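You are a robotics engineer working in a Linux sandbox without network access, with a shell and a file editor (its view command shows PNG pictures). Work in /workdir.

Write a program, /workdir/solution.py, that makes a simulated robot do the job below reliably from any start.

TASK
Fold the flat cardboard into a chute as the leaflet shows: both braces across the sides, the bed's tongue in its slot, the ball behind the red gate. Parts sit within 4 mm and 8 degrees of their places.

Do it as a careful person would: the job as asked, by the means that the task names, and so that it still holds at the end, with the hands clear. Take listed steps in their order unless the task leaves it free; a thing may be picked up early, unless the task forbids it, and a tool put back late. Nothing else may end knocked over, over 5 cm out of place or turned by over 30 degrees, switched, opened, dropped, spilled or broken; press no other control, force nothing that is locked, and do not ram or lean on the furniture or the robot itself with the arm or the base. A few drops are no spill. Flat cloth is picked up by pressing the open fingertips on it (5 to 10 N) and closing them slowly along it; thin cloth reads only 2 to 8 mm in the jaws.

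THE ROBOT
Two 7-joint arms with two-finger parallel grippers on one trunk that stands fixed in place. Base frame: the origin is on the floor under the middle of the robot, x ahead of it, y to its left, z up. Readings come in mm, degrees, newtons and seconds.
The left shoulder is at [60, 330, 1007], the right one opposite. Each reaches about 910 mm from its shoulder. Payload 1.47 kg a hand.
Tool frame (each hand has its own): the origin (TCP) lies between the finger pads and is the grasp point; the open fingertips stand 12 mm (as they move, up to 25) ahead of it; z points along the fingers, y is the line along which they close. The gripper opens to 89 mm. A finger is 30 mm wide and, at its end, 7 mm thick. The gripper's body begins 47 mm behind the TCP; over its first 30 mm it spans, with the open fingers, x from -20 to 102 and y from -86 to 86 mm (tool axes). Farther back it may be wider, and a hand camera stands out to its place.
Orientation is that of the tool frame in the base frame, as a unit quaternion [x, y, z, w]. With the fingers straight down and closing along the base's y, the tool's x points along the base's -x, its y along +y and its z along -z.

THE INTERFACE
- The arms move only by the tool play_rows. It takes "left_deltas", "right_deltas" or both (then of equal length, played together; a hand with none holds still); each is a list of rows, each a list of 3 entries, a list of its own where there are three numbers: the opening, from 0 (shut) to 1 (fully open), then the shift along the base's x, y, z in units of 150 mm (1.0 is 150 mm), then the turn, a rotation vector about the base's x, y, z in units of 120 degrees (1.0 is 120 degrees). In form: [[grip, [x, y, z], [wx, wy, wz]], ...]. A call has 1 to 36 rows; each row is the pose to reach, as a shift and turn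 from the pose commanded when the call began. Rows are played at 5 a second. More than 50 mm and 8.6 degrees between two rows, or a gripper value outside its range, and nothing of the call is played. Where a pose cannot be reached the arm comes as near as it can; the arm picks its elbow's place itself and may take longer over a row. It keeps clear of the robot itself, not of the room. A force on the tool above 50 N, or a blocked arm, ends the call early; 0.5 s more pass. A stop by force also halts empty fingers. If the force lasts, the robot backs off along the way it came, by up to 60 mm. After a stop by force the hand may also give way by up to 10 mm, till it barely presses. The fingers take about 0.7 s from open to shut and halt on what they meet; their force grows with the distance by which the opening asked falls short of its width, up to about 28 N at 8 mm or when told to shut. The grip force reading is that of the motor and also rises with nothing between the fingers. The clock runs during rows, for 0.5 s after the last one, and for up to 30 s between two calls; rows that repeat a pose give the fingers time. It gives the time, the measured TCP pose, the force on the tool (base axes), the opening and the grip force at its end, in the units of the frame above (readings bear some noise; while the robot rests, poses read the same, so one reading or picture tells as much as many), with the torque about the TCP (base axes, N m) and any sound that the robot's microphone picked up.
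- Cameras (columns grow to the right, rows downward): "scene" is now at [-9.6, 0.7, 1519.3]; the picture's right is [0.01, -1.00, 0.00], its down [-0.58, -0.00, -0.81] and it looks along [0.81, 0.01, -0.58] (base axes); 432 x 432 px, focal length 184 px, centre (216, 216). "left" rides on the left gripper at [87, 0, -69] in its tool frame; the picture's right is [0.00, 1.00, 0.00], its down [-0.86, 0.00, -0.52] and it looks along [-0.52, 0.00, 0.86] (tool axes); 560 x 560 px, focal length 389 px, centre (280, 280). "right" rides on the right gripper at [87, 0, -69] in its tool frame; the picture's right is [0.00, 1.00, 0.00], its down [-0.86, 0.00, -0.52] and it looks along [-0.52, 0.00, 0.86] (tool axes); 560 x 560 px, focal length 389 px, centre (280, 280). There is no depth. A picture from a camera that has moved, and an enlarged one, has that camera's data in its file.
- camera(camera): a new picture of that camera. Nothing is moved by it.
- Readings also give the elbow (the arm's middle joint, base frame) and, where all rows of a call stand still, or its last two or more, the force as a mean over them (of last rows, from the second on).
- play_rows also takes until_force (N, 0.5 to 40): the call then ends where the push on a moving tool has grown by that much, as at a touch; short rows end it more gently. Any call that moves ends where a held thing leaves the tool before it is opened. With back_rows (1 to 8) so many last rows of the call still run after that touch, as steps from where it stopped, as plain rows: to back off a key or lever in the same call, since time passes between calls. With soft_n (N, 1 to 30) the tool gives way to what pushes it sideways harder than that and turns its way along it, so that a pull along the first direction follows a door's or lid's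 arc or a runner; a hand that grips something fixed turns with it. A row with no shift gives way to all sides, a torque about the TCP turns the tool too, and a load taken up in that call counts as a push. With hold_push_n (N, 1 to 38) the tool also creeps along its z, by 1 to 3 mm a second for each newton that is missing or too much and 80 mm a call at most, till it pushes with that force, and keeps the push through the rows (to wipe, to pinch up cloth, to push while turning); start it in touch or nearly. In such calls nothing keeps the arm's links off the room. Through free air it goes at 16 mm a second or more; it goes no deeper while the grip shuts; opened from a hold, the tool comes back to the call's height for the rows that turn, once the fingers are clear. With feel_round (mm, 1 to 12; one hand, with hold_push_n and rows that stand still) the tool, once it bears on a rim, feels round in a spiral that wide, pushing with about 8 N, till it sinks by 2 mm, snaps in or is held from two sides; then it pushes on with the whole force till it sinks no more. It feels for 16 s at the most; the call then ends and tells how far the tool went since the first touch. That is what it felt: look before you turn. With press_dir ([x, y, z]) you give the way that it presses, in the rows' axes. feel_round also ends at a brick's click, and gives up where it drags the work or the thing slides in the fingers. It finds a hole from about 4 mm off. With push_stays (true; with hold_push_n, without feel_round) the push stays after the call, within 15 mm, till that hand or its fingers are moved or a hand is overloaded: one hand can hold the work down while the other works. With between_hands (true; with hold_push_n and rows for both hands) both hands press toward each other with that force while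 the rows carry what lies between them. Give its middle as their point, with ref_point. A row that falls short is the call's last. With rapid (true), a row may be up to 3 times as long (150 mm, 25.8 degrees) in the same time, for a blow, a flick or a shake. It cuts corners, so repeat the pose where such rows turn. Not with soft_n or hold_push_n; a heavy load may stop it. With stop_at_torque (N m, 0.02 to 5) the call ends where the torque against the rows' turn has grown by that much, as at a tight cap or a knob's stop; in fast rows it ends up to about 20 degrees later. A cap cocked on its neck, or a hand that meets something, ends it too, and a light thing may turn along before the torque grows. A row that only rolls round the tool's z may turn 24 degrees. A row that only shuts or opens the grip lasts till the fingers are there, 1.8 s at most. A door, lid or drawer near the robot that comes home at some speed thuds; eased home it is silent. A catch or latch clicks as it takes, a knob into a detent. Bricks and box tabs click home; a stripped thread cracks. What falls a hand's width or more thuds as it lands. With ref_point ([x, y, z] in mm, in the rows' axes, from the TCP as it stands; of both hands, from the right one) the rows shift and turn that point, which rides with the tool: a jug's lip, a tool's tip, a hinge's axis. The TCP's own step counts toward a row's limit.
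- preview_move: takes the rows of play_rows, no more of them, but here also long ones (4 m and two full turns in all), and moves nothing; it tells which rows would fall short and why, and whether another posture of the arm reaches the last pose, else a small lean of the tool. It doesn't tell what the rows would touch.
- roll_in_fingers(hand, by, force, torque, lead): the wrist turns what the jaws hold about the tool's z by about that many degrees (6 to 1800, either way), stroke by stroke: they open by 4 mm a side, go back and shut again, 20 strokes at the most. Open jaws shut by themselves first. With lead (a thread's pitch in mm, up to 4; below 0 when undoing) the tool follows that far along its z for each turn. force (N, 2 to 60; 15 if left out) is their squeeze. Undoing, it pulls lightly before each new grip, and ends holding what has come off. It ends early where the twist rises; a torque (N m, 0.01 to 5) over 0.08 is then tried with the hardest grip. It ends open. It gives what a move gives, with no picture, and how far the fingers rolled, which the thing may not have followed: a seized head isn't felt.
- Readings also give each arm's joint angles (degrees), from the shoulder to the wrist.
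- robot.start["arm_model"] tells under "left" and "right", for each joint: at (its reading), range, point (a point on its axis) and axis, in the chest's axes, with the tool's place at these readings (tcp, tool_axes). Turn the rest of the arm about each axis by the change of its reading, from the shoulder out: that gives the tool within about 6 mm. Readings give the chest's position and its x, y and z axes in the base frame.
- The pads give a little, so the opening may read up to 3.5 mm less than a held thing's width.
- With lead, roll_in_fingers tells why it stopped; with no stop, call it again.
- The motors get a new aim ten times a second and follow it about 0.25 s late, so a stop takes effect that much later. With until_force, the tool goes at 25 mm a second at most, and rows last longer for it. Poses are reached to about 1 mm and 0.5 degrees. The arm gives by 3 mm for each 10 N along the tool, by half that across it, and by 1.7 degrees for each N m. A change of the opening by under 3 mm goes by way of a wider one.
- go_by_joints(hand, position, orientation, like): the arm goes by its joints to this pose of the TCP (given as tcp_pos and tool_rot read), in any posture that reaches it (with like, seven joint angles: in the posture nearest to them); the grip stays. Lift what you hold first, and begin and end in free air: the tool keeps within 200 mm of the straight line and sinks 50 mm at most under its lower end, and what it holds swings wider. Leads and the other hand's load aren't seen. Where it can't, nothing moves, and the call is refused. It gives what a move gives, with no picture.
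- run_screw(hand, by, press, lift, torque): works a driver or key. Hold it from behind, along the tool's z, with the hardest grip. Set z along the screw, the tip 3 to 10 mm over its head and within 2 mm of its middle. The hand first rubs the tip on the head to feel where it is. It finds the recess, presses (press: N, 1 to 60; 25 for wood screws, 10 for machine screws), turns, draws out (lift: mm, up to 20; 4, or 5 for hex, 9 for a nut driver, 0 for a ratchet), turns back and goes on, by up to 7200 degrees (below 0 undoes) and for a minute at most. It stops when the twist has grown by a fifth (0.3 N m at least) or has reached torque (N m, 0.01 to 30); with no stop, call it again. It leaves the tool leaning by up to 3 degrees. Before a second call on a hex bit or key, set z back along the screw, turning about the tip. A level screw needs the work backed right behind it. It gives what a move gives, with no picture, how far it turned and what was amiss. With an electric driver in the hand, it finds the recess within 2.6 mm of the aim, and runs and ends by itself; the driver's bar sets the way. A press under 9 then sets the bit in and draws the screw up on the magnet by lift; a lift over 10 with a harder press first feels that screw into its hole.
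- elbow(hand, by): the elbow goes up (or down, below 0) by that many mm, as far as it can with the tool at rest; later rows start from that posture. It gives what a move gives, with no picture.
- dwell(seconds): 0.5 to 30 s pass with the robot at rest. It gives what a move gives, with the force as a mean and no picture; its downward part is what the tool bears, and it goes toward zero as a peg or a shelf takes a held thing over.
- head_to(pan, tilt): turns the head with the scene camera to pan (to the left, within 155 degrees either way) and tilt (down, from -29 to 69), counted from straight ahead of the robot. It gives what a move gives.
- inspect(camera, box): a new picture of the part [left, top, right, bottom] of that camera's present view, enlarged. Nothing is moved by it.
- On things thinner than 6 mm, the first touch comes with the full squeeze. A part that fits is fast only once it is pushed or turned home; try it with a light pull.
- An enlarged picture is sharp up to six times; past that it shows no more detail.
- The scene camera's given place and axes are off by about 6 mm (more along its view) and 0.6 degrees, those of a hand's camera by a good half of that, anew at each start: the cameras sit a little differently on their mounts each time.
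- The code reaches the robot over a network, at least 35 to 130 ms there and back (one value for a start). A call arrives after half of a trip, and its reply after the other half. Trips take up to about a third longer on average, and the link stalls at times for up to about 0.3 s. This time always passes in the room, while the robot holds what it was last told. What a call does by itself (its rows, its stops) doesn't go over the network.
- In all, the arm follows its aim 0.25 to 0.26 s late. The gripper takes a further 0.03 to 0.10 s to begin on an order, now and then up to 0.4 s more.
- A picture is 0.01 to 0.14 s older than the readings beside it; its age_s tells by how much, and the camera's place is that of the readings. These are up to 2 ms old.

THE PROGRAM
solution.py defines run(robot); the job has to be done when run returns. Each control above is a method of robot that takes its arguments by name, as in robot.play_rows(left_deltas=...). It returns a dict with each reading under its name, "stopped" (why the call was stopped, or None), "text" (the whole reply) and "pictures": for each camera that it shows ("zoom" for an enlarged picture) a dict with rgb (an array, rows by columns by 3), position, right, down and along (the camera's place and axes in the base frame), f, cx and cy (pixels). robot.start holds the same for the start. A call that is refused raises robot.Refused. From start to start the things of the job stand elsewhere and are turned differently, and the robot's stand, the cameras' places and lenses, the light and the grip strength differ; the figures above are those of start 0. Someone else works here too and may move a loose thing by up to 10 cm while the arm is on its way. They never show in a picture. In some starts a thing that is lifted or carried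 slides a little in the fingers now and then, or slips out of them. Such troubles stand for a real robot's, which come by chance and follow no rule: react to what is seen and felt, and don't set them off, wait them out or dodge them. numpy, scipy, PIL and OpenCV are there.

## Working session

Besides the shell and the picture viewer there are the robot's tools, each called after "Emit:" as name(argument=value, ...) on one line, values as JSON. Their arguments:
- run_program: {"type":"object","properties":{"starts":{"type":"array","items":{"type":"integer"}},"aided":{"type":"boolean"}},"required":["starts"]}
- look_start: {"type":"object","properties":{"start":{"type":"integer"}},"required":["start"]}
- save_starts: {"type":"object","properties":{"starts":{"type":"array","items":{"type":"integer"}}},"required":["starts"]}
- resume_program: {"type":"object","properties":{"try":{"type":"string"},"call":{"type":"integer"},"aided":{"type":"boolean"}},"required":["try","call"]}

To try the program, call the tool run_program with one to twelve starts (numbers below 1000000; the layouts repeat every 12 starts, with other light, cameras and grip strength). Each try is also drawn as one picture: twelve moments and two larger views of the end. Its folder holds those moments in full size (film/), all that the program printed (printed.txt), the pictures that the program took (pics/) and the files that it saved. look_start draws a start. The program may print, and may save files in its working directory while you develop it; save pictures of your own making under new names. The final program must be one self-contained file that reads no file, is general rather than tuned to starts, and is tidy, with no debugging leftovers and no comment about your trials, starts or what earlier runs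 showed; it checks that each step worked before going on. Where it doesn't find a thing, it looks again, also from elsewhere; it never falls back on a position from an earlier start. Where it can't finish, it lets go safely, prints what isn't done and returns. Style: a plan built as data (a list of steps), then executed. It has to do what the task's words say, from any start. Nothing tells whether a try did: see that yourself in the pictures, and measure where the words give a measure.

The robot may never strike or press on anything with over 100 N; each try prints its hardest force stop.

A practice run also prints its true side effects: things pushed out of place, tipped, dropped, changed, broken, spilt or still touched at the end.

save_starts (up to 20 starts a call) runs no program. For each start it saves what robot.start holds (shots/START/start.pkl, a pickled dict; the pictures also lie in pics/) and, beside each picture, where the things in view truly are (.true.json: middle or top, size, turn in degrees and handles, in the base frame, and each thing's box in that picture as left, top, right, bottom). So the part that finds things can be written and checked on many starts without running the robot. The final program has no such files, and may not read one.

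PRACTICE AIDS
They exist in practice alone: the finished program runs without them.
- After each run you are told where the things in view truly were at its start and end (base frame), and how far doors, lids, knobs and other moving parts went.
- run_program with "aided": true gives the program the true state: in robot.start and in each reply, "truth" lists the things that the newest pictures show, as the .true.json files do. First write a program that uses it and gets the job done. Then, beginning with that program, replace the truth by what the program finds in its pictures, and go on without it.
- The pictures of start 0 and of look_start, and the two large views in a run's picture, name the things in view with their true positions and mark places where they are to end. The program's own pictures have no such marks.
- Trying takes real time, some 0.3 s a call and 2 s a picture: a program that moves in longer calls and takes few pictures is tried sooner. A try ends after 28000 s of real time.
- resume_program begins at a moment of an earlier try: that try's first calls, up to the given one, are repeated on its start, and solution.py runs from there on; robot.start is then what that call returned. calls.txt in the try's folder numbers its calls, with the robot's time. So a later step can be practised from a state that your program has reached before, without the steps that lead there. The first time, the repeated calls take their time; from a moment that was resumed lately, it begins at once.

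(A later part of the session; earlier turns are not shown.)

```bash
cd /workdir && cat src/d_eye.py src/c_arm.py
```

```text
# ------------------------------------------------------------------------ keeping things in sight

# Spots on the table to look down on when a thing is searched for, the nearest first.
SURVEY = [vec(x, y, TABLE) for x, y in ((640, 200), (640, -100), (640, 450), (800, 100), (620, -300))]
BALL_HEIGHT = TABLE + BALL_RADIUS + 5    # between lying on the table and on the board


class Scene:
    """What is known of the things on the table, kept up to date with the left hand's camera."""

    def __init__(self, link, arm):
        self.link, self.arm = link, arm
        self.mount = np.zeros(7)
        self.card = self.board = self.ball = None
        self.standing = list(PLATES)
        self.fitted = []
        self.latched = False
        self.first_views = []

    def snap(self):
        self.link.wait(0.5)
        return View(self.link.call("camera", camera="left")["pictures"]["left"], self.mount)

    def view(self, point, distance, facing, lean):
        """A picture of the point, leaning the hand further where the arm's reach calls for it."""
        for more in (0, 12, 24, 36):
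            axes = hand_axes(facing, lean + more)
            position = point - axes @ (CAMERA_PLACE + distance * (CAMERA_AHEAD - 0.2 * CAMERA_DOWN))
            like = self.arm.posture(position, axes)
            if like is not None:
                self.arm.travel(position, axes, like)
                return self.snap()
        raise Setback(f"there is no view of {point.round()}")

    def view_from_robot(self, point, distance, swing=0, lean=31):
        return self.view(point, distance, self.arm.bearing(point) + swing, lean)

    def chute_solids(self, values):
        card = Card(*values)
        return card.solids() + [(plate.shape, card.seat(plate)) for plate in self.fitted]

    def board_solids(self, without=None):
        """The holders and the plates that stand in them."""
        if self.board is None:
            return []
        return self.board.holders() + [(p.shape, self.board.stand(p)) for p in self.standing if p is not without]

    def search_table(self, thing, model, guesses, spread, colour, near=None):
        """Finds a large thing anywhere on the table; guesses hold its values after x and y."""
        spots = SURVEY if near is None else sorted(SURVEY, key=lambda spot: np.linalg.norm(spot - near))
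        for spot in spots:
            view = self.view_from_robot(spot, 480)
            for point, _ in view.blobs(view.classes == colour, TABLE, 8000)[:2]:
                starts = []
                for guess in guesses:
                    start = vec(*point[:2], *guess)
                    for middle, _ in view.blobs(view.silhouette(model(start)), TABLE, 0)[:1]:
                        start[:2] += (point - middle)[:2]
                    starts.append(start)
                found = fit(model, starts, spread, [view], LOOKS[colour])
                if found.good:
                    return found.values, view
        raise Setback(f"the {thing} is not to be found")

    def find_flat_card(self):
        """Finds the card, and from several views of it, how the camera sits on its mount."""
        def flat(values):
            return Card(*values[:3], 0, 0, 0, 0).solids()

        def flat_through_mount(values):
            for view in views:
                view.remount(values[3:])
            return flat(values)

        place, first = self.search_table("cardboard", flat, [(yaw,) for yaw in range(-150, -29, 30)], (20, 20, 12), BROWN)
        middle = Card(*place, 0, 0, 0, 0).frame.at(-30, 0, 0)
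        views = [first] + [self.view(middle, 320, facing, lean) for facing, lean in ((-60, 10), (0, 25), (90, 0))]
        found = refine(flat_through_mount, (*place, *self.mount), (20, 20, 5, 4, 4, 4, 0.5, 0.5, 0.5, 0.2),
                       views, LOOKS[BROWN], reaches=(12, 8, 4, 3, 3))
        if not found.good:
            raise Setback("the views of the cardboard don't agree")
        flat_through_mount(found.values)
        self.card, self.mount, self.first_views = Card(*found.values[:3], 0, 0, 0, 0), found.values[3:], views

    def is_table(self, points):
        """Whether the first views showed the table, or the card on it, at all these points."""
        return np.any([np.isin(view.colour_at(points), (GREEN, BROWN)) for view in self.first_views], axis=0).all()

    def find_board(self):
        """Updates the board's place, and gives a view of it that shows the plates' faces."""
        def model(values):
            return Board(*values).solids()

        for lost in (self.board is None, True):
            if lost:
                near = self.card.frame.at(300, 0, 0)
                place, _ = self.search_table("parts board", model, [(-30,), (0,), (30,)], (20, 20, 12), BLUE, near)
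                self.board = Board(*place)
            view = self.view(self.board.frame.origin, 320, self.board.yaw - 65, 52)
            found = fit(model, [self.board], (15, 15, 6), [view], LOOKS[BLUE])
            if found.good:
                self.board = Board(*found.values)
                return view
        raise Setback("the parts board can't be made out")

    def board_rise(self, held, likely):
        """How far the board is off the table, seen from where the hand is."""
        def model(values):
            return [(shape, Frame(frame.origin + UP * values[3], frame.axes)) for shape, frame in Board(*values[:3]).solids()]

        found = fit(model, [(*self.board, 0), (*self.board, likely)], (3, 3, 1, 4), [self.snap()], LOOKS[BLUE], held)
        return found.values[3] if found.good else 0

    def fit_card(self, views, guesses, spread, known=()):
        found = fit(self.chute_solids, guesses, spread, views, LOOKS[BROWN], self.board_solids() + list(known))
        return Card(*found.values) if found.good else None

    def observe_card(self, expected=None, strip=False, known=()):
        """Measures the card, which is as it was last seen or else as expected; searches if it is neither."""
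        guesses = [self.card] + ([expected] if expected else [])
        sides, strip_folds = 3 if self.fitted else 10, 0.5 if self.latched else 9
        spread = (10, 10, 4, sides, sides, strip_folds, strip_folds)
        for searched in (False, True):
            frame, facing = guesses[-1].frame, guesses[-1].yaw + 90
            views = [self.view(frame.at(-40, 0, 20), 340, facing + 70, 0),
                     self.view(frame.at(-250, 0, 60), 460, facing, 20) if strip else
                     self.view(frame.at(-50, 0, 20), 340, facing, 15)]
            card = self.fit_card(views, guesses, spread, known)
            if card:
                self.card = card
                return card
            if not searched:
                shapes = [(guess.yaw + swing, *guess[3:]) for guess in guesses for swing in (-25, 0, 25)]
                wide = 2 * vec(*spread)
                guesses = [Card(*self.search_table("cardboard", self.chute_solids, shapes, wide, BROWN, frame.origin)[0])]
        raise Setback("the cardboard's folds can't be made out")

    def confirm_card(self, known=(), tolerance=12):
        """Checks from where the hand is that the card lies where it did, and corrects its place."""
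        found = self.fit_card([self.snap()], [self.card], (tolerance / 3, tolerance / 3, 1, 1, 1, 1, 1), known)
        if not found or math.dist(found[:2], self.card[:2]) > tolerance:
            raise Setback("the cardboard has moved")
        self.card = self.card._replace(x=found.x, y=found.y, yaw=found.yaw)
        return self.card

    def surroundings(self, plate):
        return self.chute_solids(self.card) + self.board_solids(without=plate)

    def obstacles(self, plate):
        """Points on all that stands around the plate."""
        points = [frame.placed(shape.skin) for shape, frame in self.surroundings(plate) + self.board.solids()]
        if self.ball is not None:
            points += [Frame(self.ball, spanned(rz(a)[:, 0], UP)).placed(BALL.points) for a in range(0, 180, 20)]
        return np.vstack(points)

    def confirm_plate(self, plate, frame, views):
        """Checks from where the hand is that the plate stands where it did, and corrects its frame."""
        found = fit_plate(plate, [frame], (2, 2, 0.5, 1, 1, 1), views + [self.snap()], self.surroundings(plate), False)
        if not found:
            raise Setback(f"the {plate.name} has moved")
        return found

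    def find_plate(self, plate, last_seen):
        """The plate's frame and the views that show it: in its holder, in its slits or wherever it has come to lie."""
        views = [self.find_board()]
        known = self.surroundings(plate)
        frame = fit_plate(plate, [self.board.stand(plate)], (8, 3, 2, 2, 3, 2), views, known)
        if frame:
            return frame, views
        ball = fit_ball(views[0], BALL_HEIGHT)
        self.ball = self.ball if ball is None else ball
        last_seen = self.board.frame.origin if last_seen is None else last_seen
        seat = self.card.seat(plate)
        if math.dist(last_seen[:2], seat.origin[:2]) < 90:
            middle = seat.at(0, (plate.drop + plate.height) / 2, 0)
            views = [self.view(middle, 310, self.card.yaw + swing, -5) for swing in (15, 165)]
            guesses = [Frame(seat.at(0, rise, 0), seat.axes) for rise in (0, plate.notch, plate.drop - plate.notch)]
            frame = fit_plate(plate, guesses, (4, 1, 8, 2, 8, 1), views, known)
            if frame:
                return frame, views
        area = cv2.contourArea(np.float32(plate.shape.corners))
        spots = sorted([self.board.frame.origin, seat.origin] + SURVEY, key=lambda spot: math.dist(spot, last_seen))
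        for spot in [vec(*last_seen[:2], TABLE)] + spots[:5]:
            view = self.view_from_robot(spot, 440)
            unexplained = (view.evidence(LOOKS[BROWN], known) > 0) & (view.classes == plate.colour)
            patches = [point for point, size in view.blobs(unexplained, BOARD_TOP, area / 8) if size < 1.6 * area]
            for point in sorted(patches, key=lambda patch: math.dist(patch, last_seen))[:3]:
                frame, views = self.fallen_plate(plate, point, known) if self.is_on_table(point, view) else (None, None)
                if frame:
                    return frame, views
        raise Setback(f"the {plate.name} is not to be found")

    @staticmethod
    def is_on_table(point, view):
        ring = [point + rz(a) @ vec(radius, 0, 0) for a in range(0, 360, 15) for radius in (45, 65)]
        return np.mean(np.isin(view.colour_at(ring), (GREEN, BLUE))) > 0.35 and np.linalg.norm(point[:2]) < 1000

    def fallen_plate(self, plate, point, known):
        """The frame of a plate that lies, leans or stands near the point, or None, and the views of it."""
        views = [self.view_from_robot(point, 350, swing, lean) for swing, lean in ((-50, 55), (-40, 5), (15, 35))]
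        poses = [rz(a) for a in range(0, 360, 45)] + [spanned(rz(a)[:, 0], UP) for a in range(0, 180, 45)]
        guesses = [plate.about(point + UP * axes[2, 1] * plate.height / 3, axes) for axes in poses]
        frame = fit_plate(plate, guesses, (10, 10, 7, 14, 14, 20), views, known, least_count=60)
        for level in (TABLE + 1.5, BOARD_TOP + 1.5):
            if frame and np.all(abs(frame.placed(plate.shape.corners)[:, 2] - level - 1.5) < 5):
                frame = plate.about(vec(*plate.middle(frame)[:2], level), rz(heading(frame.axes[:, 1]) - 90))
        return frame, views

    def find_ball(self):
        ball = fit_ball(self.find_board(), BALL_HEIGHT)
        for spot in sorted(SURVEY, key=lambda s: np.linalg.norm(s - self.board.frame.origin)):
            if ball is None:
                ball = fit_ball(self.view_from_robot(spot, 480), BALL_HEIGHT)
        if ball is None:
            raise Setback("the ball is not to be found")
        return ball


# -------------------------------------------------------------------------------------- arms

OPEN = 88.7
HALF_FINGER = 15.0
LEAST_ELBOW_BEND = 25
PINCH_MARGIN = 12
CLEAR_HEIGHT = TABLE + 220
# The gripper's body, motor and camera: least and most x, half width, and where each begins behind the TCP.
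GRIPPER_BLOCKS = ((-22, 38, 52, 44), (-57, -22, 30, 78), (38, 106, 22, 60))
CAMERA_PLACE, CAMERA_AHEAD, CAMERA_DOWN = vec(87, 0, -69), vec(-0.516, 0, 0.857), vec(-0.857, 0, -0.516)


class Setback(Exception):
    """A move or a look did not go as planned."""


def finger_reach(opening):
    """How far the fingertips stand ahead of the TCP."""
    return float(np.interp(opening, [0, 20, 45, 66, 78, OPEN], [24.4, 24.8, 23.0, 19.8, 16.8, 12.5]))


def hand_axes(facing, lean=0):
    """Fingers down with the camera's side toward the heading facing, then leaning that way."""
    return rz(facing) @ ry(-lean) @ np.diag([1.0, -1.0, -1.0])


def clearance(points, tips, axes, width, opening):
    """How far the gripper keeps from the points while it closes from opening to width; below 0 it hits them."""
    x, y, back = Frame(tips, axes).local(points).T * [[1], [1], [-1]]
    y, behind = abs(y), back - finger_reach(opening)
    thickness = np.interp(back, (0, 12, 42, 60), (6.5, 13, 13, 53 - 0.13 * opening))
    gaps = [np.max([abs(x) - HALF_FINGER, width / 2 - y, y - opening / 2 - thickness, 4.5 - back], 0)]
    gaps += [np.max([least - x, x - most, y - half, start - behind], 0) for least, most, half, start in GRIPPER_BLOCKS]
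    return np.min(gaps)


class Link:
    """The robot, with its latest readings."""

    def __init__(self, robot):
        self.robot = robot
        self.readings = dict(robot.start)

    def call(self, control, **arguments):
        try:
            reply = getattr(self.robot, control)(**arguments)
        except self.robot.Refused as refusal:
            raise Setback(f"{control} was refused: {refusal}") from None
        self.readings.update(reply)
        return reply

    def wait(self, seconds):
        self.call("dwell", seconds=seconds)


class Arm:
    """One arm, and the pose and opening that it was last told to take."""

    def __init__(self, link, name):
        self.link, self.name = link, name
        self.model = link.readings["arm_model"][name]
        self.chest = vec(*link.readings["chest position"])
        self.shoulder = self.chest + self.model["point"][0]
        self.opening = min(self.width, OPEN)
        self.heard_click = self.pressing = False
        self.adopt_readings()

    @property
    def width(self):
        return self.link.readings[self.name + "_width"]

    @property
    def measured(self):
        return vec(*self.link.readings[self.name + "_tcp_pos"])

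    @property
    def pose(self):
        return Frame(self.position, self.axes)

    @property
    def squeezes(self):
        return self.width > self.opening + 1.5

    def adopt_readings(self):
        self.position = self.measured
        self.axes = Rotation.from_quat(self.link.readings[self.name + "_tool_rot"]).as_matrix()

    def settle(self):
        self.link.wait(1)
        self.adopt_readings()

    def bearing(self, point):
        return heading(point - self.shoulder)

    def forward(self, joints):
        origin, axes = self.chest, np.eye(3)
        for angle, at, point, axis in zip(joints, self.model["at"], self.model["point"], self.model["axis"]):
            step = turn(axis, angle - at)
            origin, axes = origin + axes @ (point - step @ point), axes @ step
        return origin + axes @ self.model["tcp"], axes @ np.transpose(self.model["tool_axes"])

    def posture(self, position, axes):
        """Joint angles for the pose with the elbow up and the wrist untwisted, or None if out of reach."""
        def misses(joints):
            at, turned = self.forward(joints)
            return np.concatenate([at - position, 300 * (turned - axes).ravel(), (0.04, 0.015) * joints[[2, 4]]])

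        low, high = np.transpose(self.model["range"]) + [[3], [-3]]
        low[3] = LEAST_ELBOW_BEND
        base = self.bearing(position) * np.sign(self.model["axis"][0][2])
        tries = []
        for wrist in (60, -30):
            seed = min((vec(base, 10, 0, 110, 0, wrist, roll) for roll in (-120, -40, 40, 120)),
                       key=lambda joints: np.linalg.norm(misses(joints)[3:]))
            tries.append(least_squares(misses, seed, bounds=(low, high), max_nfev=40))
        best = min(tries, key=lambda found: found.cost)
        return best.x if np.linalg.norm(best.fun[:-2]) < 1.5 else None

    def reaches(self, position, axes):
        return self.posture(position, axes) is not None

    def travel(self, position, axes, like=None):
        """Goes through free air to the pose: by the joints, or else in a straight line."""
        like = self.posture(position, axes) if like is None else like
        if like is None:
            raise Setback(f"the {self.name} hand can't reach {position.round()}")
        try:
            reply = self.link.call("go_by_joints", hand=self.name, position=position.tolist(), like=list(map(float, like)),
                                   orientation=Rotation.from_matrix(axes).as_quat().tolist())
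        except Setback:
            self.move(position, axes)
            return
        self.position, self.axes = position, axes
        if reply["stopped"]:
            self.adopt_readings()
            raise Setback(reply["stopped"])

    def play(self, poses, **options):
        """Plays (position, axes, opening) poses as rows. True if a touch that was asked for ended them."""
        for first in range(0, len(poses), 36):
            batch = poses[first:first + 36]
            rows = [[float(np.clip(opening / OPEN, 0, 1)), ((position - self.position) / 150).tolist(),
                     (rotation_vector(axes @ self.axes.T) / 120).tolist()] for position, axes, opening in batch]
            reply = self.link.call("play_rows", **{self.name + "_deltas": rows}, **options)
            self.position, self.axes, self.opening = batch[-1]
            self.heard_click |= "heard: click" in reply["text"]
            yielding = self.pressing or "hold_push_n" in options
            self.pressing = "hold_push_n" in options
            short = "out of reach" in reply["text"] or not yielding and math.dist(self.measured, self.position) > 15
            if reply["stopped"] or short or yielding:
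                self.adopt_readings()
            if "as much as was asked" in (reply["stopped"] or ""):
                return True
            if reply["stopped"] or short:
                raise Setback(reply["stopped"] or f"the {self.name} hand fell short")
        return False

    def move(self, position=None, axes=None, opening=None, step=40, rest=0, **options):
        """Goes straight to the pose in rows of at most step mm, then stands still for rest rows."""
        shift = np.zeros(3) if position is None else position - self.position
        swing = np.zeros(3) if axes is None else rotation_vector(axes @ self.axes.T)
        change = 0 if opening is None else opening - self.opening
        count = max(1, math.ceil(np.linalg.norm(shift) / step), math.ceil(np.linalg.norm(swing) / min(8, step / 5 + 1)))
        poses = [(self.position + shift * share, turn_by(swing * share) @ self.axes, self.opening + change * share)
                 for share in np.arange(1, count + 1) / count]
        carrying = self.squeezes and change <= 0
        try:
            return self.play(poses + poses[-1:] * rest, **options)
        except Setback as setback:
            # A hand that only pushes or steadies a thing may lose touch with it, which does no harm.
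            if "held thing left" not in str(setback) or carrying and f"({self.name} hand)" in str(setback):
                raise
            return self.move(*poses[-1], step, rest, **options)

    def shift(self, offset, **options):
        return self.move(self.position + offset, **options)

    def touch(self, position, force, step=4):
        """Goes slowly toward the position. True if it met something on the way."""
        return self.move(position, step=step, until_force=force)

    def grip(self, opening):
        self.move(opening=opening, rest=3)

    def pinch(self, tips, axes, width, opening):
        """Sets the fingertips down at tips to both sides of something flat, and closes them along the surface."""
        down = axes[:, 2]
        self.move(tips - down * (finger_reach(opening) + 8), axes, opening, step=25, rest=1)
        self.touch(tips - down * (finger_reach(opening) - 5), 3)
        self.shift(down * (finger_reach(opening) - finger_reach(width + 1) + 0.3), opening=width + 4, rest=1)
        self.grip(width - 4)
        if self.width < width - 3.5:
            self.grip(opening)
            raise Setback(f"the {self.name} hand's pinch missed")

    def above(self, position, axes, height):
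        """The place at that height over the position, or farther inward where the arm's reach calls for it."""
        goal = vec(*position[:2], height)
        return goal if self.reaches(goal, axes) else goal + (self.shoulder - goal) * (0.1, 0.1, 0)

    def approach(self, position, axes):
        """Goes to a low pose from above, since a move by the joints swings wide."""
        self.travel(self.above(position, axes, max(CLEAR_HEIGHT, position[2])), axes)
        self.move(position, step=25)

    def rise(self, height=CLEAR_HEIGHT):
        if self.position[2] < height:
            self.move(self.above(self.position, self.axes, height), step=12)
```

```bash
cd /workdir && cat src/a_geometry.py src/b_vision.py
```

```text
"""Folds the flat cardboard into a ball chute and sets the ball behind its gate.

The left hand's camera finds everything by fitting outlines of the card, the parts board and the
loose parts to its pictures. The left hand does the folding and fitting, the right hand steadies
the card. PLAN, at the end of the file, lists the steps, each with the check that it has worked.

Units are mm, degrees and newtons. The chute's own frame has its origin under the middle of its
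floor, u along it toward the tongue's slot, v across it away from the robot, and z up.
"""
import itertools
import math
from collections import namedtuple

import cv2
import numpy as np
from scipy.optimize import least_squares
from scipy.spatial import cKDTree
from scipy.spatial.transform import Rotation

# ---------------------------------------------------------------------------------- geometry

UP = np.array([0.0, 0.0, 1.0])


def vec(*values):
    return np.array(values, float)


def unit(vector):
    return vector / np.linalg.norm(vector)


def cos(degrees):
    return math.cos(math.radians(degrees))


def sin(degrees):
    return math.sin(math.radians(degrees))


def turn(axis, degrees):
    """The rotation about a unit axis."""
    return turn_by(np.asarray(axis, float) * degrees)


def ry(degrees):
    return turn((0, 1, 0), degrees)


def rz(degrees):
    return turn((0, 0, 1), degrees)


def turn_by(degrees):
    """The rotation of a rotation vector."""
    return cv2.Rodrigues(np.radians(degrees))[0]


def rotation_vector(matrix):
    return Rotation.from_matrix(matrix).as_rotvec(degrees=True)


def heading(direction):
    return math.degrees(math.atan2(direction[1], direction[0]))


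def wrapped(degrees):
    return (degrees + 180) % 360 - 180


def spanned(first, second):
    """Axes whose first two columns are the given unit vectors."""
    return np.column_stack([first, second, np.cross(first, second)])


class Frame(namedtuple("Frame", "origin axes")):
    def at(self, *local):
        return self.origin + self.axes @ local

    def local(self, points):
        return (points - self.origin) @ self.axes

    def placed(self, points):
        return self.origin + points @ self.axes.T[:points.shape[-1]]

    def carried(self, start, end):
        """Where this frame gets to when it rides along from one frame to another."""
        return Frame(end.at(*start.local(self.origin)), end.axes @ start.axes.T @ self.axes)


class Shape:
    """A flat outline with a thickness, and points spread along its rim and over its skin."""

    def __init__(self, corners, thickness=3.0, spacing=4.0):
        self.corners = np.array(corners, float)
        self.thickness = thickness
        edges = np.roll(self.corners, -1, 0) - self.corners
        winding = np.sign(np.sum(self.corners[:, 0] * edges[:, 1] - self.corners[:, 1] * edges[:, 0]))
        points, outward = [], []
        for start, edge in zip(self.corners, edges):
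            length = np.linalg.norm(edge)
            count = round(length / spacing)
            points += [start + edge * (k + 0.5) / count for k in range(count)]
            outward += [winding * vec(edge[1], -edge[0]) / length for _ in range(count)]
        self.points, self.outward = np.array(points), np.array(outward)
        self.faces = np.array([[(*c, side * thickness / 2) for c in self.corners] for side in (-1, 1)])
        grid = itertools.product(*map(np.arange, self.corners.min(0), self.corners.max(0), (6, 6)))
        inner = [point for point in grid if cv2.pointPolygonTest(np.float32(corners), point, False) > 0]
        self.skin = np.array([(*point, z * thickness) for point in points + inner for z in (-0.5, 0, 0.5)])


def mirrored(half):
    return half + [(-a, b) for a, b in reversed(half)]


# ------------------------------------------------------------------------ the kit's measures

TABLE = 740.0
HALF_FLOOR, HALF_LENGTH = 28.0, 130.0
WALL_LENGTH, BED_LENGTH, STRIP_WIDTH = 85.0, 263.0, 50.8
BED_SLOPE = 199.0    # the sum of the strip's two folds when the bed lies in the chute
BOARD_TOP = TABLE + 10
BALL_RADIUS = 21.5
NEAR, FAR = -1, 1

GREEN, BLUE, BROWN, RED, ORANGE = range(1, 6)


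def side_height(u):
    return 121 - 0.343 * (u + HALF_LENGTH)


def side_outline():
    corners = [(-HALF_LENGTH, 0), (-HALF_LENGTH, side_height(-HALF_LENGTH))]
    for u, bottom in ((-100, 36.5), (-55, 70), (10, 16.3)):
        throat = side_height(u) - 6
        corners += [(u - 5, side_height(u - 5)), (u - 2, throat), (u - 2, bottom),
                    (u + 2, bottom), (u + 2, throat), (u + 5, side_height(u + 5))]
    return corners + [(122, side_height(122)), (HALF_LENGTH, 24), (HALF_LENGTH, 0)]


SIDE = Shape(side_outline())
FLOOR = Shape(mirrored([(0, -130), (28, -130), (28, 130), (0, 130), (0, 122), (16.5, 122), (16.5, 98), (0, 98)]))
WALL = Shape(mirrored([(STRIP_WIDTH / 2, 0), (STRIP_WIDTH / 2, WALL_LENGTH)]), spacing=6)
BED = Shape(mirrored([(STRIP_WIDTH / 2, 0), (STRIP_WIDTH / 2, 248), (15, 248), (12, BED_LENGTH)]), spacing=6)
BOARD = Shape(mirrored([(124.2, -74.3), (124.2, 74.3)]), thickness=6, spacing=8)    # within its bevelled rim
HOLDER = Shape(mirrored([(15.5, 0), (15.5, 14)]), thickness=20)
BALL = Shape([(BALL_RADIUS * cos(a), BALL_RADIUS * sin(a)) for a in range(0, 360, 12)], thickness=0)


class Plate(namedtuple("Plate", "name shape colour height notch holder slit seat grip lean pinch")):
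    """A brace or the gate. Its frame lies at the middle of its lower edge: x along that, y up its face.

    notch: the depth of its notches; holder: its place on the board; slit, seat: the u and z of its
    lower edge in the chute; grip: the x and y to which the left hand's fingers reach on it; lean: that
    hand's least lean; pinch: the x at which the right hand takes it by its edges to hand it over.
    """

    @property
    def drop(self):
        """How far its lower edge sinks from the sides' rim to its seat."""
        return side_height(self.slit) + 1.5 - self.seat

    def middle(self, frame):
        return frame.at(0, self.height / 2, 0)

    def about(self, middle, axes):
        """Its frame when its middle is at this point."""
        return Frame(middle - axes[:, 1] * self.height / 2, axes)


TALL_BRACE = Plate("tall brace", Shape(mirrored(
    [(22.5, 0), (26, 6), (26, 35), (30, 35), (30, 24), (49, 0), (56, 0), (56, 62), (51, 67)])),
    BROWN, height=67, notch=35, holder=(60, -35), slit=-100, seat=3, grip=(-35, 12), lean=20, pinch=6)
LOW_BRACE = Plate("low brace", Shape(mirrored(
    [(22.5, 0), (26, 6), (26, 15.3), (30, 15.3), (30, 10.5), (39, 0), (46, 0), (46, 25), (41, 30)])),
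    BROWN, height=30, notch=15, holder=(65, 35), slit=10, seat=3, grip=(19, 12), lean=0, pinch=-31)
GATE = Plate("red gate", Shape(mirrored(
    [(24, 0), (26, 3), (26, 7), (30, 7), (30, 3), (32, 0), (46, 0), (46, 40), (41, 45), (16, 45), (12, 65)])),
    RED, height=65, notch=7, holder=(-65, 35), slit=-55, seat=64.5, grip=(18, 26), lean=0, pinch=-34)
PLATES = (TALL_BRACE, LOW_BRACE, GATE)


class Card(namedtuple("Card", "x y yaw near far wall bed")):
    """The cardboard's place and the angles of its four folds."""

    @property
    def frame(self):
        return Frame(vec(self.x, self.y, TABLE), rz(self.yaw))

    def side(self, which):
        return self.near if which == NEAR else self.far

    def seat(self, plate):
        frame = self.frame
        return Frame(frame.at(plate.slit, 0, plate.seat), spanned(frame.axes[:, 1], UP))

    def solids(self):
        frame = self.frame
        u, v = frame.axes.T[:2]
        solids = [(FLOOR, Frame(frame.at(0, 0, 1.5), spanned(v, u)))]
        for s in (NEAR, FAR):
            rise = s * v * cos(self.side(s)) + UP * sin(self.side(s))
            solids.append((SIDE, Frame(frame.at(0, s * HALF_FLOOR, 1.5), spanned(u, rise))))
        hinge = frame.at(-HALF_LENGTH, 0, 1.5)
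        for shape, angle in ((WALL, self.wall), (BED, min(self.wall + self.bed, BED_SLOPE))):
            rise = -u * cos(angle) + UP * sin(angle)
            solids.append((shape, Frame(hinge, spanned(v, rise))))
            hinge = hinge + WALL_LENGTH * rise
        return solids


class Board(namedtuple("Board", "x y yaw")):
    """The place of the board that the loose parts stand on."""

    @property
    def frame(self):
        return Frame(vec(self.x, self.y, BOARD_TOP), rz(self.yaw))

    def stand(self, plate, rise=2):
        frame = self.frame
        return Frame(frame.at(*plate.holder, rise), spanned(frame.axes[:, 0], UP))

    def solids(self):
        return [(BOARD, Frame(self.frame.at(0, 0, -BOARD.thickness / 2), self.frame.axes))]

    def holders(self):
        return [(HOLDER, self.stand(plate, 0)) for plate in PLATES]


# ------------------------------------------------------------------------------------ vision

# What a thing's outline is told by: its own colours, those behind it, and the mix of red, green
# and blue that falls off at its rim.
Looks = namedtuple("Looks", "inside outside mix")
LOOKS = {BROWN: Looks((BROWN, RED, ORANGE), (GREEN, BLUE), (1, -1, 0)),
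         ORANGE: Looks((ORANGE,), (GREEN, BLUE, BROWN, RED), (1, 0, -1)),
         BLUE: Looks((BLUE,), (GREEN,), (0, -1, 1))}


class Fit(namedtuple("Fit", "values support count")):
    """support: the least share of a view's silhouette that lies on edges; count: the points that do."""

    @property
    def good(self):
        return self.support > 0.55 and self.count >= 20


def colour_classes(rgb):
    """Names each pixel's colour, taking the table's green as the reference for the light."""
    smooth = cv2.GaussianBlur(rgb, (0, 0), 0.8) + 6
    light = smooth[..., 1]
    red, blue = np.log(smooth[..., 0] / light), np.log(smooth[..., 2] / light)
    table = (red + blue < -0.06) & (red < 0.06) & (blue < 0.06) & (blue > -0.35) & (light > 70)
    classes = np.zeros(light.shape, np.uint8)
    if table.sum() < 1000:
        return classes
    red, blue, light = red - np.median(red[table]), blue - np.median(blue[table]), light / np.median(light[table])
    classes[(abs(red) < 0.13) & (abs(blue) < 0.13) & (red + blue < 0.17) & (light > 0.3)] = GREEN
    classes[(red > -0.04) & (blue - red > 0.06) & (blue > 0.15) & (blue < 0.4) & (light > 0.25)] = BLUE
    classes[(red > 0.17) & (red - blue > 0.27) & (blue < -0.02) & (blue > -0.45)] = BROWN
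    classes[(red > 0.68) & (blue > -0.3)] = RED
    classes[(red > 0.62) & (red < 1.15) & (blue <= -0.3)] = ORANGE
    return classes


class View:
    """A picture with its camera's place, corrected by how the camera sits on its mount."""

    def __init__(self, picture, mount):
        self.rgb = np.asarray(picture["rgb"], np.float32)
        self.classes = colour_classes(self.rgb)
        self.size = len(self.rgb)
        self.centre = vec(picture["cx"], picture["cy"]) - 0.5
        self.given = picture["f"], Frame(vec(*picture["position"]),
                                         np.column_stack([picture[k] for k in ("right", "down", "along")]))
        self.remount(mount)

    def remount(self, mount):
        """mount: the camera's shift (mm) and turn (degrees) in its own axes, and its lens's error (%)."""
        focal, frame = self.given
        self.focal = focal * (1 + mount[6] / 100)
        self.origin = frame.at(*mount[:3])
        self.axes = frame.axes @ turn_by(mount[3:6])

    def project(self, points):
        seen = (points - self.origin) @ self.axes
        return self.centre + self.focal * seen[..., :2] / np.maximum(seen[..., 2:], 20)

    def ray(self, pixel):
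        direction = self.axes @ vec(*(pixel - self.centre) / self.focal, 1)
        return direction / np.linalg.norm(direction)

    def point_at_height(self, pixel, z):
        direction = self.ray(pixel)
        return self.origin + direction * (z - self.origin[2]) / min(direction[2], -0.05)

    def read(self, image, pixels, interpolation=cv2.INTER_NEAREST):
        pixels = np.atleast_2d(pixels[..., 0]).astype(np.float32), np.atleast_2d(pixels[..., 1]).astype(np.float32)
        return cv2.remap(image, *pixels, interpolation)

    def colour_at(self, points):
        return self.read(self.classes, self.project(np.atleast_2d(points)))[0]

    def silhouette(self, solids, shrink=1):
        mask = np.zeros((self.size // shrink,) * 2, np.uint8)
        for shape, frame in solids:
            faces = np.round(self.project(frame.placed(shape.faces)) * 16 / shrink).astype(np.int32)
            for face in faces:
                cv2.fillPoly(mask, [face], 1, shift=4)
            if shape.thickness > 5 or shrink == 1:
                following = np.roll(faces, -1, 1)
                for rim in np.stack([faces[0], following[0], following[1], faces[1]], 1):
                    cv2.fillConvexPoly(mask, rim, 1, shift=4)
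        return mask

    def evidence(self, looks, known=()):
        """+1 where a thing of these looks may be, -1 where it is not, 0 where that is hidden or explained."""
        votes = np.isin(self.classes, looks.inside).astype(np.float32) - np.isin(self.classes, looks.outside)
        votes[(cv2.dilate(self.silhouette(known), np.ones((5, 5), np.uint8)) > 0) & (votes > 0)] = 0
        return votes

    def blobs(self, mask, height, least_area):
        """The middles and areas (mm2) of a mask's patches, as if they lay at that height; largest first."""
        mask = cv2.morphologyEx(mask.astype(np.uint8), cv2.MORPH_OPEN, np.ones((3, 3), np.uint8))
        _, _, stats, middles = cv2.connectedComponentsWithStats(mask)
        found = []
        for pixels, middle in zip(stats[1:, cv2.CC_STAT_AREA], middles[1:]):
            point = self.point_at_height(middle, height)
            area = pixels * ((point - self.origin) @ self.axes[:, 2] / self.focal) ** 2
            if area > least_area:
                found.append((point, area))
        return sorted(found, key=lambda blob: -blob[1])


def search(model, start, spread, views, votes, rounds=12, tries=50):
    """The values near start whose silhouette gathers the most votes in the views, and that sum."""
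    random = np.random.default_rng(0)
    votes = [cv2.resize(v, None, fx=0.5, fy=0.5, interpolation=cv2.INTER_AREA) for v in votes]
    start, spread = vec(*start), vec(*spread)

    def score(step):
        solids = model(start + step * spread)
        return sum(float(v[view.silhouette(solids, 2) > 0].sum()) for view, v in zip(views, votes)) - 2 * step @ step

    mean, width = np.zeros(len(start)), np.ones(len(start))
    best = [(score(mean), mean)]
    for _ in range(rounds):
        steps = mean + width * random.standard_normal((tries, len(start)))
        best = sorted(best[:3] + [(score(step), step) for step in steps], key=lambda s: -s[0])[:8]
        elite = np.array([step for _, step in best])
        mean, width = elite.mean(0), 0.35 * width + 0.65 * elite.std(0)
    return start + best[0][1] * spread, best[0][0]


def rim_points(solids, index, local):
    origins, axes = (np.array(column) for column in zip(*(frame for _, frame in solids)))
    return origins[index] + np.einsum("nij,nj->ni", axes[index], local)


def find_rims(view, solids, known, looks, reach):
    """Looks across the solids' silhouette for the picture's edges, up to reach pixels to each side.

    Gives, for each edge found, its solid and point on it, the edge's normal and place along that,
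    and also how many points of the silhouette could be judged at all.
    """
    index, local, outward = [], [], []
    for k, (shape, frame) in enumerate(solids):
        eye = frame.local(view.origin)
        rim_shows = np.sum((eye[:2] - shape.points) * shape.outward, 1) > 0
        face = np.where(rim_shows, -1, 1) * np.sign(eye[2]) * shape.thickness / 2
        index += [k] * len(face)
        local.append(np.column_stack([shape.points, face]))
        outward.append(np.column_stack([shape.outward, 0 * face]))
    index, local, outward = np.array(index), np.vstack(local), np.vstack(outward)
    pixels = view.project(rim_points(solids, index, local))
    along = view.project(rim_points(solids, index, local + np.cross(outward, UP))) - pixels
    normals = along[:, ::-1] * (1, -1) / np.maximum(np.linalg.norm(along, axis=1, keepdims=True), 1e-9)
    own = view.silhouette(solids)
    covered = own | cv2.dilate(view.silhouette(known), np.ones((3, 3), np.uint8))
    normals *= np.where(view.read(own, pixels + 2.5 * normals)[0] > 0, -1, 1)[:, None]
    free = (view.read(covered, pixels + 2.5 * normals)[0] == 0) & (view.read(own, pixels - 1.5 * normals)[0] > 0)

    offsets = np.arange(-reach - 3, reach + 3.1, 0.5)
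    scan = pixels[:, None] + offsets[:, None] * normals[:, None]
    signal = view.read(cv2.GaussianBlur(view.rgb @ np.float32(looks.mix), (0, 0), 0.7), scan, cv2.INTER_LINEAR)
    classes = view.read(view.classes, scan)
    inside, outside = np.isin(classes, looks.inside), np.isin(classes, looks.outside)
    fall = signal[:, 4:-8] - signal[:, 8:-4]
    offsets = offsets[6:-6]
    likely = (inside[:, :-12] | inside[:, 3:-9]) & (outside[:, 12:] | outside[:, 10:-2])
    strength = np.where(likely, fall, 0) * np.exp(-0.5 * (offsets / reach) ** 2)
    peak = strength.argmax(1)
    weights = np.maximum(fall - 0.5 * fall[np.arange(len(peak)), peak, None], 0) * (abs(offsets - offsets[peak, None]) < 2)
    found = free & (strength.max(1) > 2)
    place = np.sum(pixels * normals, 1) + weights @ offsets / np.maximum(weights.sum(1), 1e-9)
    judged = free & (inside | outside)[:, [0, -1]].all(1) & (view.read(covered, scan[:, -1])[0] == 0)
    return index[found], local[found], normals[found], place[found], np.sum(judged | found)


def refine(model, start, spread, views, looks, known=(), reaches=(8, 4, 3, 3)):
    """Fits the model's silhouette to the edges in the views; spread is how sure start is."""
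    start, spread = vec(*start), vec(*spread)

    def misses(step):
        solids = model(start + step * spread)
        return [np.sum(view.project(rim_points(solids, index, local)) * normals, 1) - place
                for view, (index, local, normals, place, _) in zip(views, rims)]

    step = np.zeros(len(start))
    for reach in reaches:
        solids = model(start + step * spread)
        rims = [find_rims(view, solids, known, looks, reach) for view in views]
        step = least_squares(lambda s: np.concatenate(misses(s) + [s]), step,
                             loss="cauchy", f_scale=reach / 4, max_nfev=15).x
    counts = [int(np.sum(abs(miss) < 1.5)) for miss in misses(step)]
    shares = [count / rim[-1] for count, rim in zip(counts, rims) if rim[-1] >= 12]
    return Fit(start + step * spread, min(shares, default=0), sum(counts))


def fit(model, starts, spread, views, looks, known=()):
    """The best fit that is found from any of the starts."""
    votes = [view.evidence(looks, known) for view in views]
    values, _ = max((search(model, start, spread, views, votes) for start in starts), key=lambda found: found[1])
    return refine(model, values, spread, views, looks, known)


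def fit_plate(plate, guesses, spread, views, known, searching=True, least_count=20):
    """The plate's frame near one of the guesses, or None. spread: of its shift and of its turn."""
    def frame(values):
        return plate.about(values[:3], turn_by(values[3:6]) @ guesses[round(values[6])].axes)

    def model(values):
        return [(plate.shape, frame(values))]

    starts = [(*plate.middle(guess), 0, 0, 0, k) for k, guess in enumerate(guesses)]
    if searching:
        found = fit(model, starts, (*spread, 0), views, LOOKS[BROWN], known)
    else:
        found = refine(model, starts[0], (*spread, 0), views, LOOKS[BROWN], known)
    above_table = frame(found.values).placed(plate.shape.corners)[:, 2].min() > TABLE - 6
    return frame(found.values) if found.good and found.count >= least_count and above_table else None


def fit_ball(view, height):
    """The middle of a ball in the view that lies at about that height, or None."""
    def disc(middle):
        toward = (view.origin - middle) / np.linalg.norm(view.origin - middle)
        across = np.cross(toward, view.axes[:, 1])
        across /= np.linalg.norm(across)
        return [(BALL, Frame(middle, spanned(across, np.cross(toward, across))))]

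    for point, area in view.blobs(view.classes == ORANGE, height, 450):
        if area < 2600:
            found = fit(disc, [point], (8, 8, 8), [view], LOOKS[ORANGE])
            if found.support > 0.7 and found.count >= 14 and abs(found.values[2] - height) < 35:
                return found.values
    return None
```

```bash
cd /workdir && cat dev.py sol_dev.py ed.py k8.py k11.py br.sh seg.sh last.sh ov.py x4.py
```

```text
# development wrapper: logs calls, fits and truth
import sys,time,pickle,traceback
sys.path.insert(0,'/workdir')
import numpy as np
import main as M
np.set_printoptions(precision=1,suppress=True,linewidth=200)
T={}; SHOTS=[]; JOB=[]
def f1(x): return '['+' '.join('%.1f'%v for v in x)+']'
def tcard():
    k=T.get('fold-up chute'); g=lambda n:T.get('fold-up chute '+n,{}).get('now',0)
    return np.array([*k['centre'][:2],k['yaw'],g('near side'),g('far side'),g('back wall'),g('long bed')]) if k else np.zeros(7)
def install(robot):
    sys.stdout=open('log.txt','w',buffering=1); sys.stderr=sys.stdout
    N=[0]; K=np.zeros(5)
    call=M.Link.call
    def c(s,control,**a):
        try: r=call(s,control,**a)
        except M.Setback as e: print('  REFUSED',e); raise
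        N[0]+=1
        for t in r.get('truth',[]): T[t['name']]=t
        if r.get('stopped') and 'as much as' not in r['stopped']: print('  STOP #%d'%N[0],r['stopped'][:110])
        for l in r['text'].split('\n'):
            if 'reach' in l or 'heard' in l: print('  ! #%d'%N[0],l[:140])
        for h in('left','right'):
            if np.linalg.norm(r.get(h+'_wrist_force',0))>36: print('  FORCE #%d'%N[0],h,r[h+'_wrist_force'])
        if control=='camera':
            j=JOB[0]; now=np.r_[tcard()[:3],T.get('small parts board',{}).get('centre',[0,0])[:2]]
            if min(tcard()[3:5])>55 and abs(now-K).max()>5 and K.any(): print('Moved #%d'%N[0],f1(now-K))
            K[:]=now
        if control=='camera': SHOTS.append((N[0],r['pictures']['left'],dict(T),JOB[0].scene.mount.copy()))
        return r
    M.Link.call=c
    ini=M.Job.__init__
    def i(s,r): ini(s,r); JOB.append(s)
    M.Job.__init__=i
    ref=M.refine
    def rf(model,start,spread,views,looks,*a,**k):
        f=ref(model,start,spread,views,looks,*a,**k); v=f.values; who=[x.name for x in traceback.extract_stack()[:-1] if x.name not in('fit','fit_card','<genexpr>')][-1]
        e=''
        if 'card' in who and len(v)==7 or who=='search_table' and len(v)==7: e='err '+f1(v-tcard())
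        elif who=='find_flat_card': e='err '+f1(v[:3]-tcard()[:3])
        elif who=='fit_ball' and 'orange ball' in T: e='err '+f1(v-T['orange ball']['centre'])
        elif who=='fit_plate':
            n=[p.name for p in M.PLATES if p.shape is model(v)[0][0]][0]
            if n in T: e=n+' err '+f1(v[:3]-T[n]['centre'])
        print('  #%d %s %s %s s%.2f n%d%s'%(N[0],who,f1(v),e,f.support,f.count,'' if f.good else ' BAD')); return f
    M.refine=rf
    co=M.carry_out
    def carry(job,step):
        print('== #%d t=%.0f %s'%(N[0],job.link.readings['time'],step.name)); return co(job,step)
    M.carry_out=carry
    touch=M.Arm.touch
    def tc(s,p,*a,**k):
        r=touch(s,p,*a,**k); print('  #%d touch %s %s left %s w%.1f'%(N[0],s.name,r,f1(s.measured-p),s.width)); return r
    M.Arm.touch=tc
    play=M.Arm.play
    def pl(s,poses,**k):
        try: return play(s,poses,**k)
        except M.Setback as e:
            print('  #%d play failed %s miss %s F %s joints %s'%(N[0],s.name,f1(s.measured-poses[-1][0]),s.link.readings[s.name+'_wrist_force'],s.link.readings[s.name+'_joint angles'])); raise
    M.Arm.play=pl
def drops(seed,share=1.0):
    """Opens the left fingers once per plate somewhere on its way, to practise the recovery."""
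    rng=np.random.default_rng(seed); plan={p.name:(rng.choice([0,1,1,1,1,2,3]),rng.random()) for p in M.PLATES if rng.random()<share}; n={}
    play=M.Arm.play
    def pl(s,poses,**k):
        j=JOB[0]; name=getattr(j.held,'name',None)
        if s is j.left and name in plan and np.linalg.norm(poses[-1][0]-s.position)>28 and not k:
            n[name]=n.get(name,-1)+1
            if n[name]==plan[name][0]:
                cut=poses[:max(1,int(len(poses)*plan.pop(name)[1]))]; p=cut[-1]
                try: play(s,cut[:-1]+[(p[0],p[1],14)]*3); play(s,[(p[0],p[1],0)]*3)
                except M.Setback: pass
                print('DEV DROP',name,n[name],f1(s.position)); raise M.Setback('dev drop')
        return play(s,poses,**k)
    M.Arm.play=pl
def trace():
    for name in('take_upright','lay_out','hand_over'):
        def wrap(f,name=name):
            def g(s,*a):
                fr=[x for x in a if isinstance(x,M.Frame)][0]; gs=[x for x in a if isinstance(x,M.Grasp)]
                if 1:
                    print('Do',name,*[x.name for x in a if hasattr(x,'name')],f1(fr.origin),'up',np.round(fr.axes[:,1],2),'nz %.2f'%fr.axes[2,2],*['w%.0f'%x.width for x in gs])
                return f(s,*a)
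            return g
        setattr(M.Job,name,wrap(getattr(M.Job,name)))
    so=M.Job.slide_out
    def g2(s,arm,f,stroke,drawn): print('Do slide_out',arm.name,f1(f.tips),f1(stroke),drawn); return so(s,arm,f,stroke,drawn)
    M.Job.slide_out=g2
DROP=1
def finish(): pickle.dump(SHOTS,open('shots.pkl','wb'))
def run(robot):
    install(robot); trace()
    if DROP: drops(int(abs(robot.start['left_tcp_pos'][0]*1000+robot.start['right_tcp_pos'][1]*77+float(np.sum(robot.start['pictures']['left']['rgb'][::50,::50])))),DROP)
    try: M.run(robot)
    finally: finish()

def resume(robot,folder,call,step):
    """A job in the state that the earlier try had at the start of a step."""
    S=[s for s in pickle.load(open(f'/workdir/runs/{folder}/shots.pkl','rb')) if s[0]<=call]
    n=int(folder.split('start')[1])
    st=dict(robot.start)
    if 'arm_model' not in st:
        s0=pickle.load(open('/workdir/shots/%d/start.pkl'%(n%12),'rb')); st['arm_model']=s0['arm_model']
    class R:
        start=st; Refused=robot.Refused
        def __getattr__(s,k): return getattr(robot,k)
    install(robot); T.update(S[-1][2])
    job=M.Job(R()); sc=job.scene; sc.mount=S[-1][3]; sc.card=M.Card(*tcard())
    b=T['small parts board']; sc.board=M.Board(*b['centre'][:2],b['yaw']+90)
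    job.work_place=M.Card(550,max(sc.card.y,sc.board.y+M.WORK_GAP),-90,0,0,0,0) if step<4 else sc.card
    names=[s.name for s in M.PLAN[:step]]
    sc.fitted=[p for p in M.PLATES if 'fit the '+p.name in names]; sc.standing=[p for p in M.PLATES if p not in sc.fitted]
    job.right_station=M.RIGHT_PARKED if np.linalg.norm(job.right.position-M.RIGHT_PARKED[0])<20 else M.RIGHT_READY
    for a in job.left,job.right:
        if a.opening<2: a.opening=0
    return job
def look(job,tag,cam='left',parts=()):
    r=job.link.robot.camera(camera=cam)
    for t in r.get('truth',[]): T[t['name']]=t
    SHOTS.append((1000+len(SHOTS),r['pictures'][cam],dict(T),job.scene.mount.copy())); q=job.link.readings
    print('  >%d %s'%(SHOTS[-1][0],tag),'L',q['left_tcp_pos'],q['left_wrist_force'],q['left_ft_torque'],q['left_width'],'R',q['right_wrist_force'],q['right_width'],f1(tcard()),*[(T[p]['centre'],T[p].get('yaw'),T[p].get('tilt')) for p in parts if p in T])
import sys; sys.path.insert(0,'/workdir')
from dev import run
def sub(path, old, new, count=1):
    s=open(path).read(); assert s.count(old)>=1, (path, old[:60]); open(path,'w').write(s.replace(old,new,count))
def between(path, start, end, new):
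    s=open(path).read(); i=s.index(start); j=s.index(end,i); open(path,'w').write(s[:i]+new+s[j:])
A,B,C,D,E=['src/'+n for n in('a_geometry.py','b_vision.py','c_arm.py','d_eye.py','e_job.py')]
import pickle,numpy as np,main as M
np.set_printoptions(precision=0,suppress=True,linewidth=200)
class R: start=pickle.load(open('shots/0/start.pkl','rb'))
L=M.Arm(M.Link(R),'left'); Rr=M.Arm(M.Link(R),'right')
B=[(651,-31,-2),(638,-136,1),(655,-136,-6),(670,-104,-1),(553,-33,-3),(691,-88,0),(662,-96,-12),(654,-140,-3),(554,-81,-4),(641,-195,9),(603,-39,-2),(674,-88,-8)]
C=[(684,202,-98),(626,145,-93),(604,121,-102),(591,131,-109),(558,240,-93),(643,167,-95),(671,174,-95),(637,144,-86),(601,202,-109),(649,67,-92),(623,193,-88),(716,161,-91)]
if __name__=='__main__':
  print(L.model['range'])
  for lean in (30,35,45):
    p=M.TALL_BRACE._replace(lean=lean)
    for x in (560,600):
      for y in (130,300):
        print(lean,x,y,*[L.posture(*M.wing_pose(p,M.Card(x,y,-90,0,0,0,0).seat(p),r))[[1,2,3,4,5]] for r in (0,75,150)])
  for i,b in enumerate(B):
    o=[]
    for p in M.PLATES:
      for lean in range(10,60,3):
        q=p._replace(lean=lean)
        if all(L.reaches(*M.wing_pose(q,M.Board(*b).stand(q),r)) for r in (0,110)): break
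      o.append(lean)
    print(i,o)
from k8 import *
np.set_printoptions(precision=1)
class S(M.Scene):
    def __init__(s): s.fitted=[];s.standing=list(M.PLATES);s.ball=None
sc=S(); sc.board=M.Board(650,-100,0)
for k,p in enumerate(M.PLATES):
    sc.card=M.Card(550,245,-90,90,90,*( (23,0) if k<2 else (90,109))); sc.fitted=list(M.PLATES[:k]); sc.standing=list(M.PLATES[k:]); ob=sc.obstacles(p)
    print(p.name,[(lean,next((r for r in range(60) if M.grip_clearance(ob,M.grip_pose(p,sc.card.seat(p),lean,r),16)>2),99), round(M.grip_clearance(ob,M.grip_pose(p,sc.board.stand(p),lean),26),1)) for lean in range(p.lean,49,6)])
    for y in (150,314):
        c=M.Card(550,y,-90,90,90,0,0); st=c.seat(p); al=max(p.drop+45,140-p.seat)
        print('  y',y,[L.reaches(*M.grip_pose(p,M.Frame(st.at(a,0,0),st.axes),p.lean,r)) for a,r in((125,al-30),(0,al),(0,0))])
for cy in (-40,130):
  for p in M.PLATES:
    cs=M.vec(560,cy,740); ax=M.turn((1,0,0),45)@M.hand_axes(0); fr=p.about(cs+(0,0,1.5),M.rz(0)); g=M.edge_grasp(p,fr,p.pinch)
    a=M.Frame(g.tips-g.axes[:,2]*M.finger_reach(g.width),g.axes); b=M.Frame(cs+(p.pinch,-20,105),ax); f=fr.carried(a,b)
    print(cy,p.name,g.width,Rr.posture(*a),Rr.posture(*b),f.origin,L.posture(*M.grip_pose(p,f,p.lean)),L.reaches(*M.grip_pose(p,f,p.lean,80)))
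#!/bin/bash
# brief logs of a run number: only troubles
for d in $(ls -d /workdir/runs/$1_start$4* | sort -V); do echo "--- $(basename $d)"; grep -v "^==" $d/log.txt | grep -E "BAD|FORCE|STOP|REFUSED|^[a-zA-Z]|Error|reach" | grep -vE "dev drop|fit_plate.* s0\.[0-3].*BAD|^slide|^[a-z].*held thing" | sed -E -e 's/([0-9]{2,})\.[0-9]/\1/g' -e 's/\.0([] ,])/\1/g' -e 's/ +/ /g' -e 's/; the commanded.*//' -e 's/^Not done: ([^;]*).*/NOT DONE \1/' -e 's/stopped in row//' -e 's/The chute is built.*/OK/' | cut -c1-${2:-150} | uniq | head -${3:-14}; done
#!/bin/bash
# seg.sh run_start 'from pattern' lines
grep -A$3 -m1 -E "$2" /workdir/runs/$1/log.txt | grep -vE "find_board|fit_ball" | sed -E -e 's/([0-9]{2,})\.[0-9]/\1/g' -e 's/\.0([] ,])/\1/g' -e 's/ +/ /g' -e 's/; the commanded.*//' | cut -c1-${4:-140}
#!/bin/bash
d=$(ls -d /workdir/runs/* | sort -V | tail -${1:-1} | head -1); echo $d; cat $d/log.txt $d/printed.txt 2>/dev/null | sed -e 's/; the commanded pose.*//' -e 's/\.0\([],]\)/\1/g' -e 's/  */ /g' | cut -c1-${2:-180}
import sys,pickle,numpy as np,cv2,main as M
from PIL import Image
np.set_printoptions(precision=1,suppress=True,linewidth=200)
PAL=np.uint8([[0,0,0],[60,160,90],[50,60,200],[170,120,70],[230,30,30],[255,160,0]])
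def load(d): return {s[0]:s for s in pickle.load(open(f'runs/{d}/shots.pkl','rb'))}
def view(s): return M.View(s[1],s[3])
def draw(v,solids=(),cls=False,crop=None,z=1):
    im=(PAL[v.classes] if cls else np.uint8(v.rgb)).copy()
    if crop is not None:
        c=v.project(np.array(crop[0],float)); h=crop[1]; x0,y0=np.clip(c-h,0,560-2*h).astype(int); im=im[y0:y0+2*h,x0:x0+2*h]
    else: x0=y0=0; h=280
    z=420/(2*h); im=cv2.resize(im,(420,420),interpolation=cv2.INTER_LINEAR)
    for sh,fr in solids:
        for f in sh.faces:
            p=(v.project(fr.origin+f@fr.axes.T)-(x0,y0)+.5)*z-.5; cv2.polylines(im,[np.int32(p*16)],True,(0,255,255),1,cv2.LINE_AA,4)
    return im
def show(ims,c=3):
    while len(ims)%c: ims.append(ims[0]*0)
    Image.fromarray(np.vstack([np.hstack(ims[i:i+c]) for i in range(0,len(ims),c)])).save('m.png')
def tboard(T): b=T['small parts board']; return M.Board(*b['centre'][:2],b['yaw']+90)
def tcard(T):
    k=T['fold-up chute']; g=lambda n:T.get('fold-up chute '+n,{}).get('now',0)
    return M.Card(*k['centre'][:2],k['yaw'],g('near side'),g('far side'),g('back wall'),g('long bed'))
from dev import *
def run(robot):
    job=resume(robot,'061_start17',173,6); L=job.left
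    def pos(): 
        look(job,'','left'); return np.array(T['tall brace']['centre'],float)
    try:
        c=np.array([689,228,741.]); L.travel(c+M.UP*130,M.hand_axes(0)); c=pos(); sg=1
        for op,force,lean,way in ((0,3,0,(0,1,0)),(25,3,0,(0,1,0)),(25,8,0,(1,0,0)),(0,3,20,(0,1,0)),(0,3,20,(1,0,0)),(25,3,20,(0,1,0)),(25,8,20,(1,0,0)),(0,5,45,(0,1,0)),(25,5,45,(1,0,0)),(45,8,0,(1,0,0)),(45,2,0,(1,0,0))):
            ax=M.hand_axes(0,lean); off=-ax@M.vec(-15*(lean>0),0,M.finger_reach(op))
            L.move(c+off+M.UP*12,ax,opening=op)
            L.touch(c+off-M.UP*5,2.5,step=8); z=L.measured
            L.move(rest=2,hold_push_n=force,press_dir=[0,0,-1]); sg=-sg
            L.shift(M.vec(*way)*15*sg,step=4,hold_push_n=force,press_dir=[0,0,-1]); F=job.link.readings['left_wrist_force']; d=L.measured-z
            L.shift(M.UP*30,step=6); n=pos(); print('R',op,force,lean,d,F,n-c); c=n
    finally: finish()
```

```bash
cd /workdir && sed -n 398,428p src/e_job.py
```

```text
            self.hold_chute_against(grasp.tips)
        if grasp.width > 3:
            arm.pinch(*grasp)
            arm.shift(UP * 15, step=5)
            facing = heading(grasp.axes[:, 0])
            swing = np.clip(wrapped(90 - heading(frame.axes[:, 1])), max(-90, -120 - facing), min(90, 120 - facing))
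            self.set_down(arm, rz(swing) @ grasp.axes, 0)
        else:
            arm.move(grasp.tips - grasp.axes[:, 2] * finger_reach(0), opening=grasp.opening, step=12, rest=1)
            arm.grip(0)
            arm.shift(grasp.axes[:, 2] * -15 + UP * 15, step=5)
            self.set_down(arm, turn((1, 0, 0), -45 if arm is self.left else 45) @ hand_axes(0), 60)

    def slide_out(self, arm, fingers, stroke, drawn):
        """Slides a plate that can't be gripped into the open."""
        self.bring_over(arm, fingers)
        place = fingers.tips + UP * finger_reach(0)
        arm.move(place + UP * 30, opening=0, step=20, rest=1)
        if drawn:
            arm.touch(place - UP * 12, 2.5)
            arm.shift(stroke, step=4, hold_push_n=4, press_dir=PRESS_DOWN)
        else:
            arm.shift(UP * (1 if arm.touch(place - UP * 2, 2.5) else 0))
            arm.touch(arm.position + stroke, 3)
        arm.shift(UP * 30, step=6)
        arm.rise()
        self.park_right()

    def hand_over(self, plate, frame, grasp):
        """The right hand pinches the flat plate by its edges and holds it out for the left."""
        left, right = self.left, self.right
```

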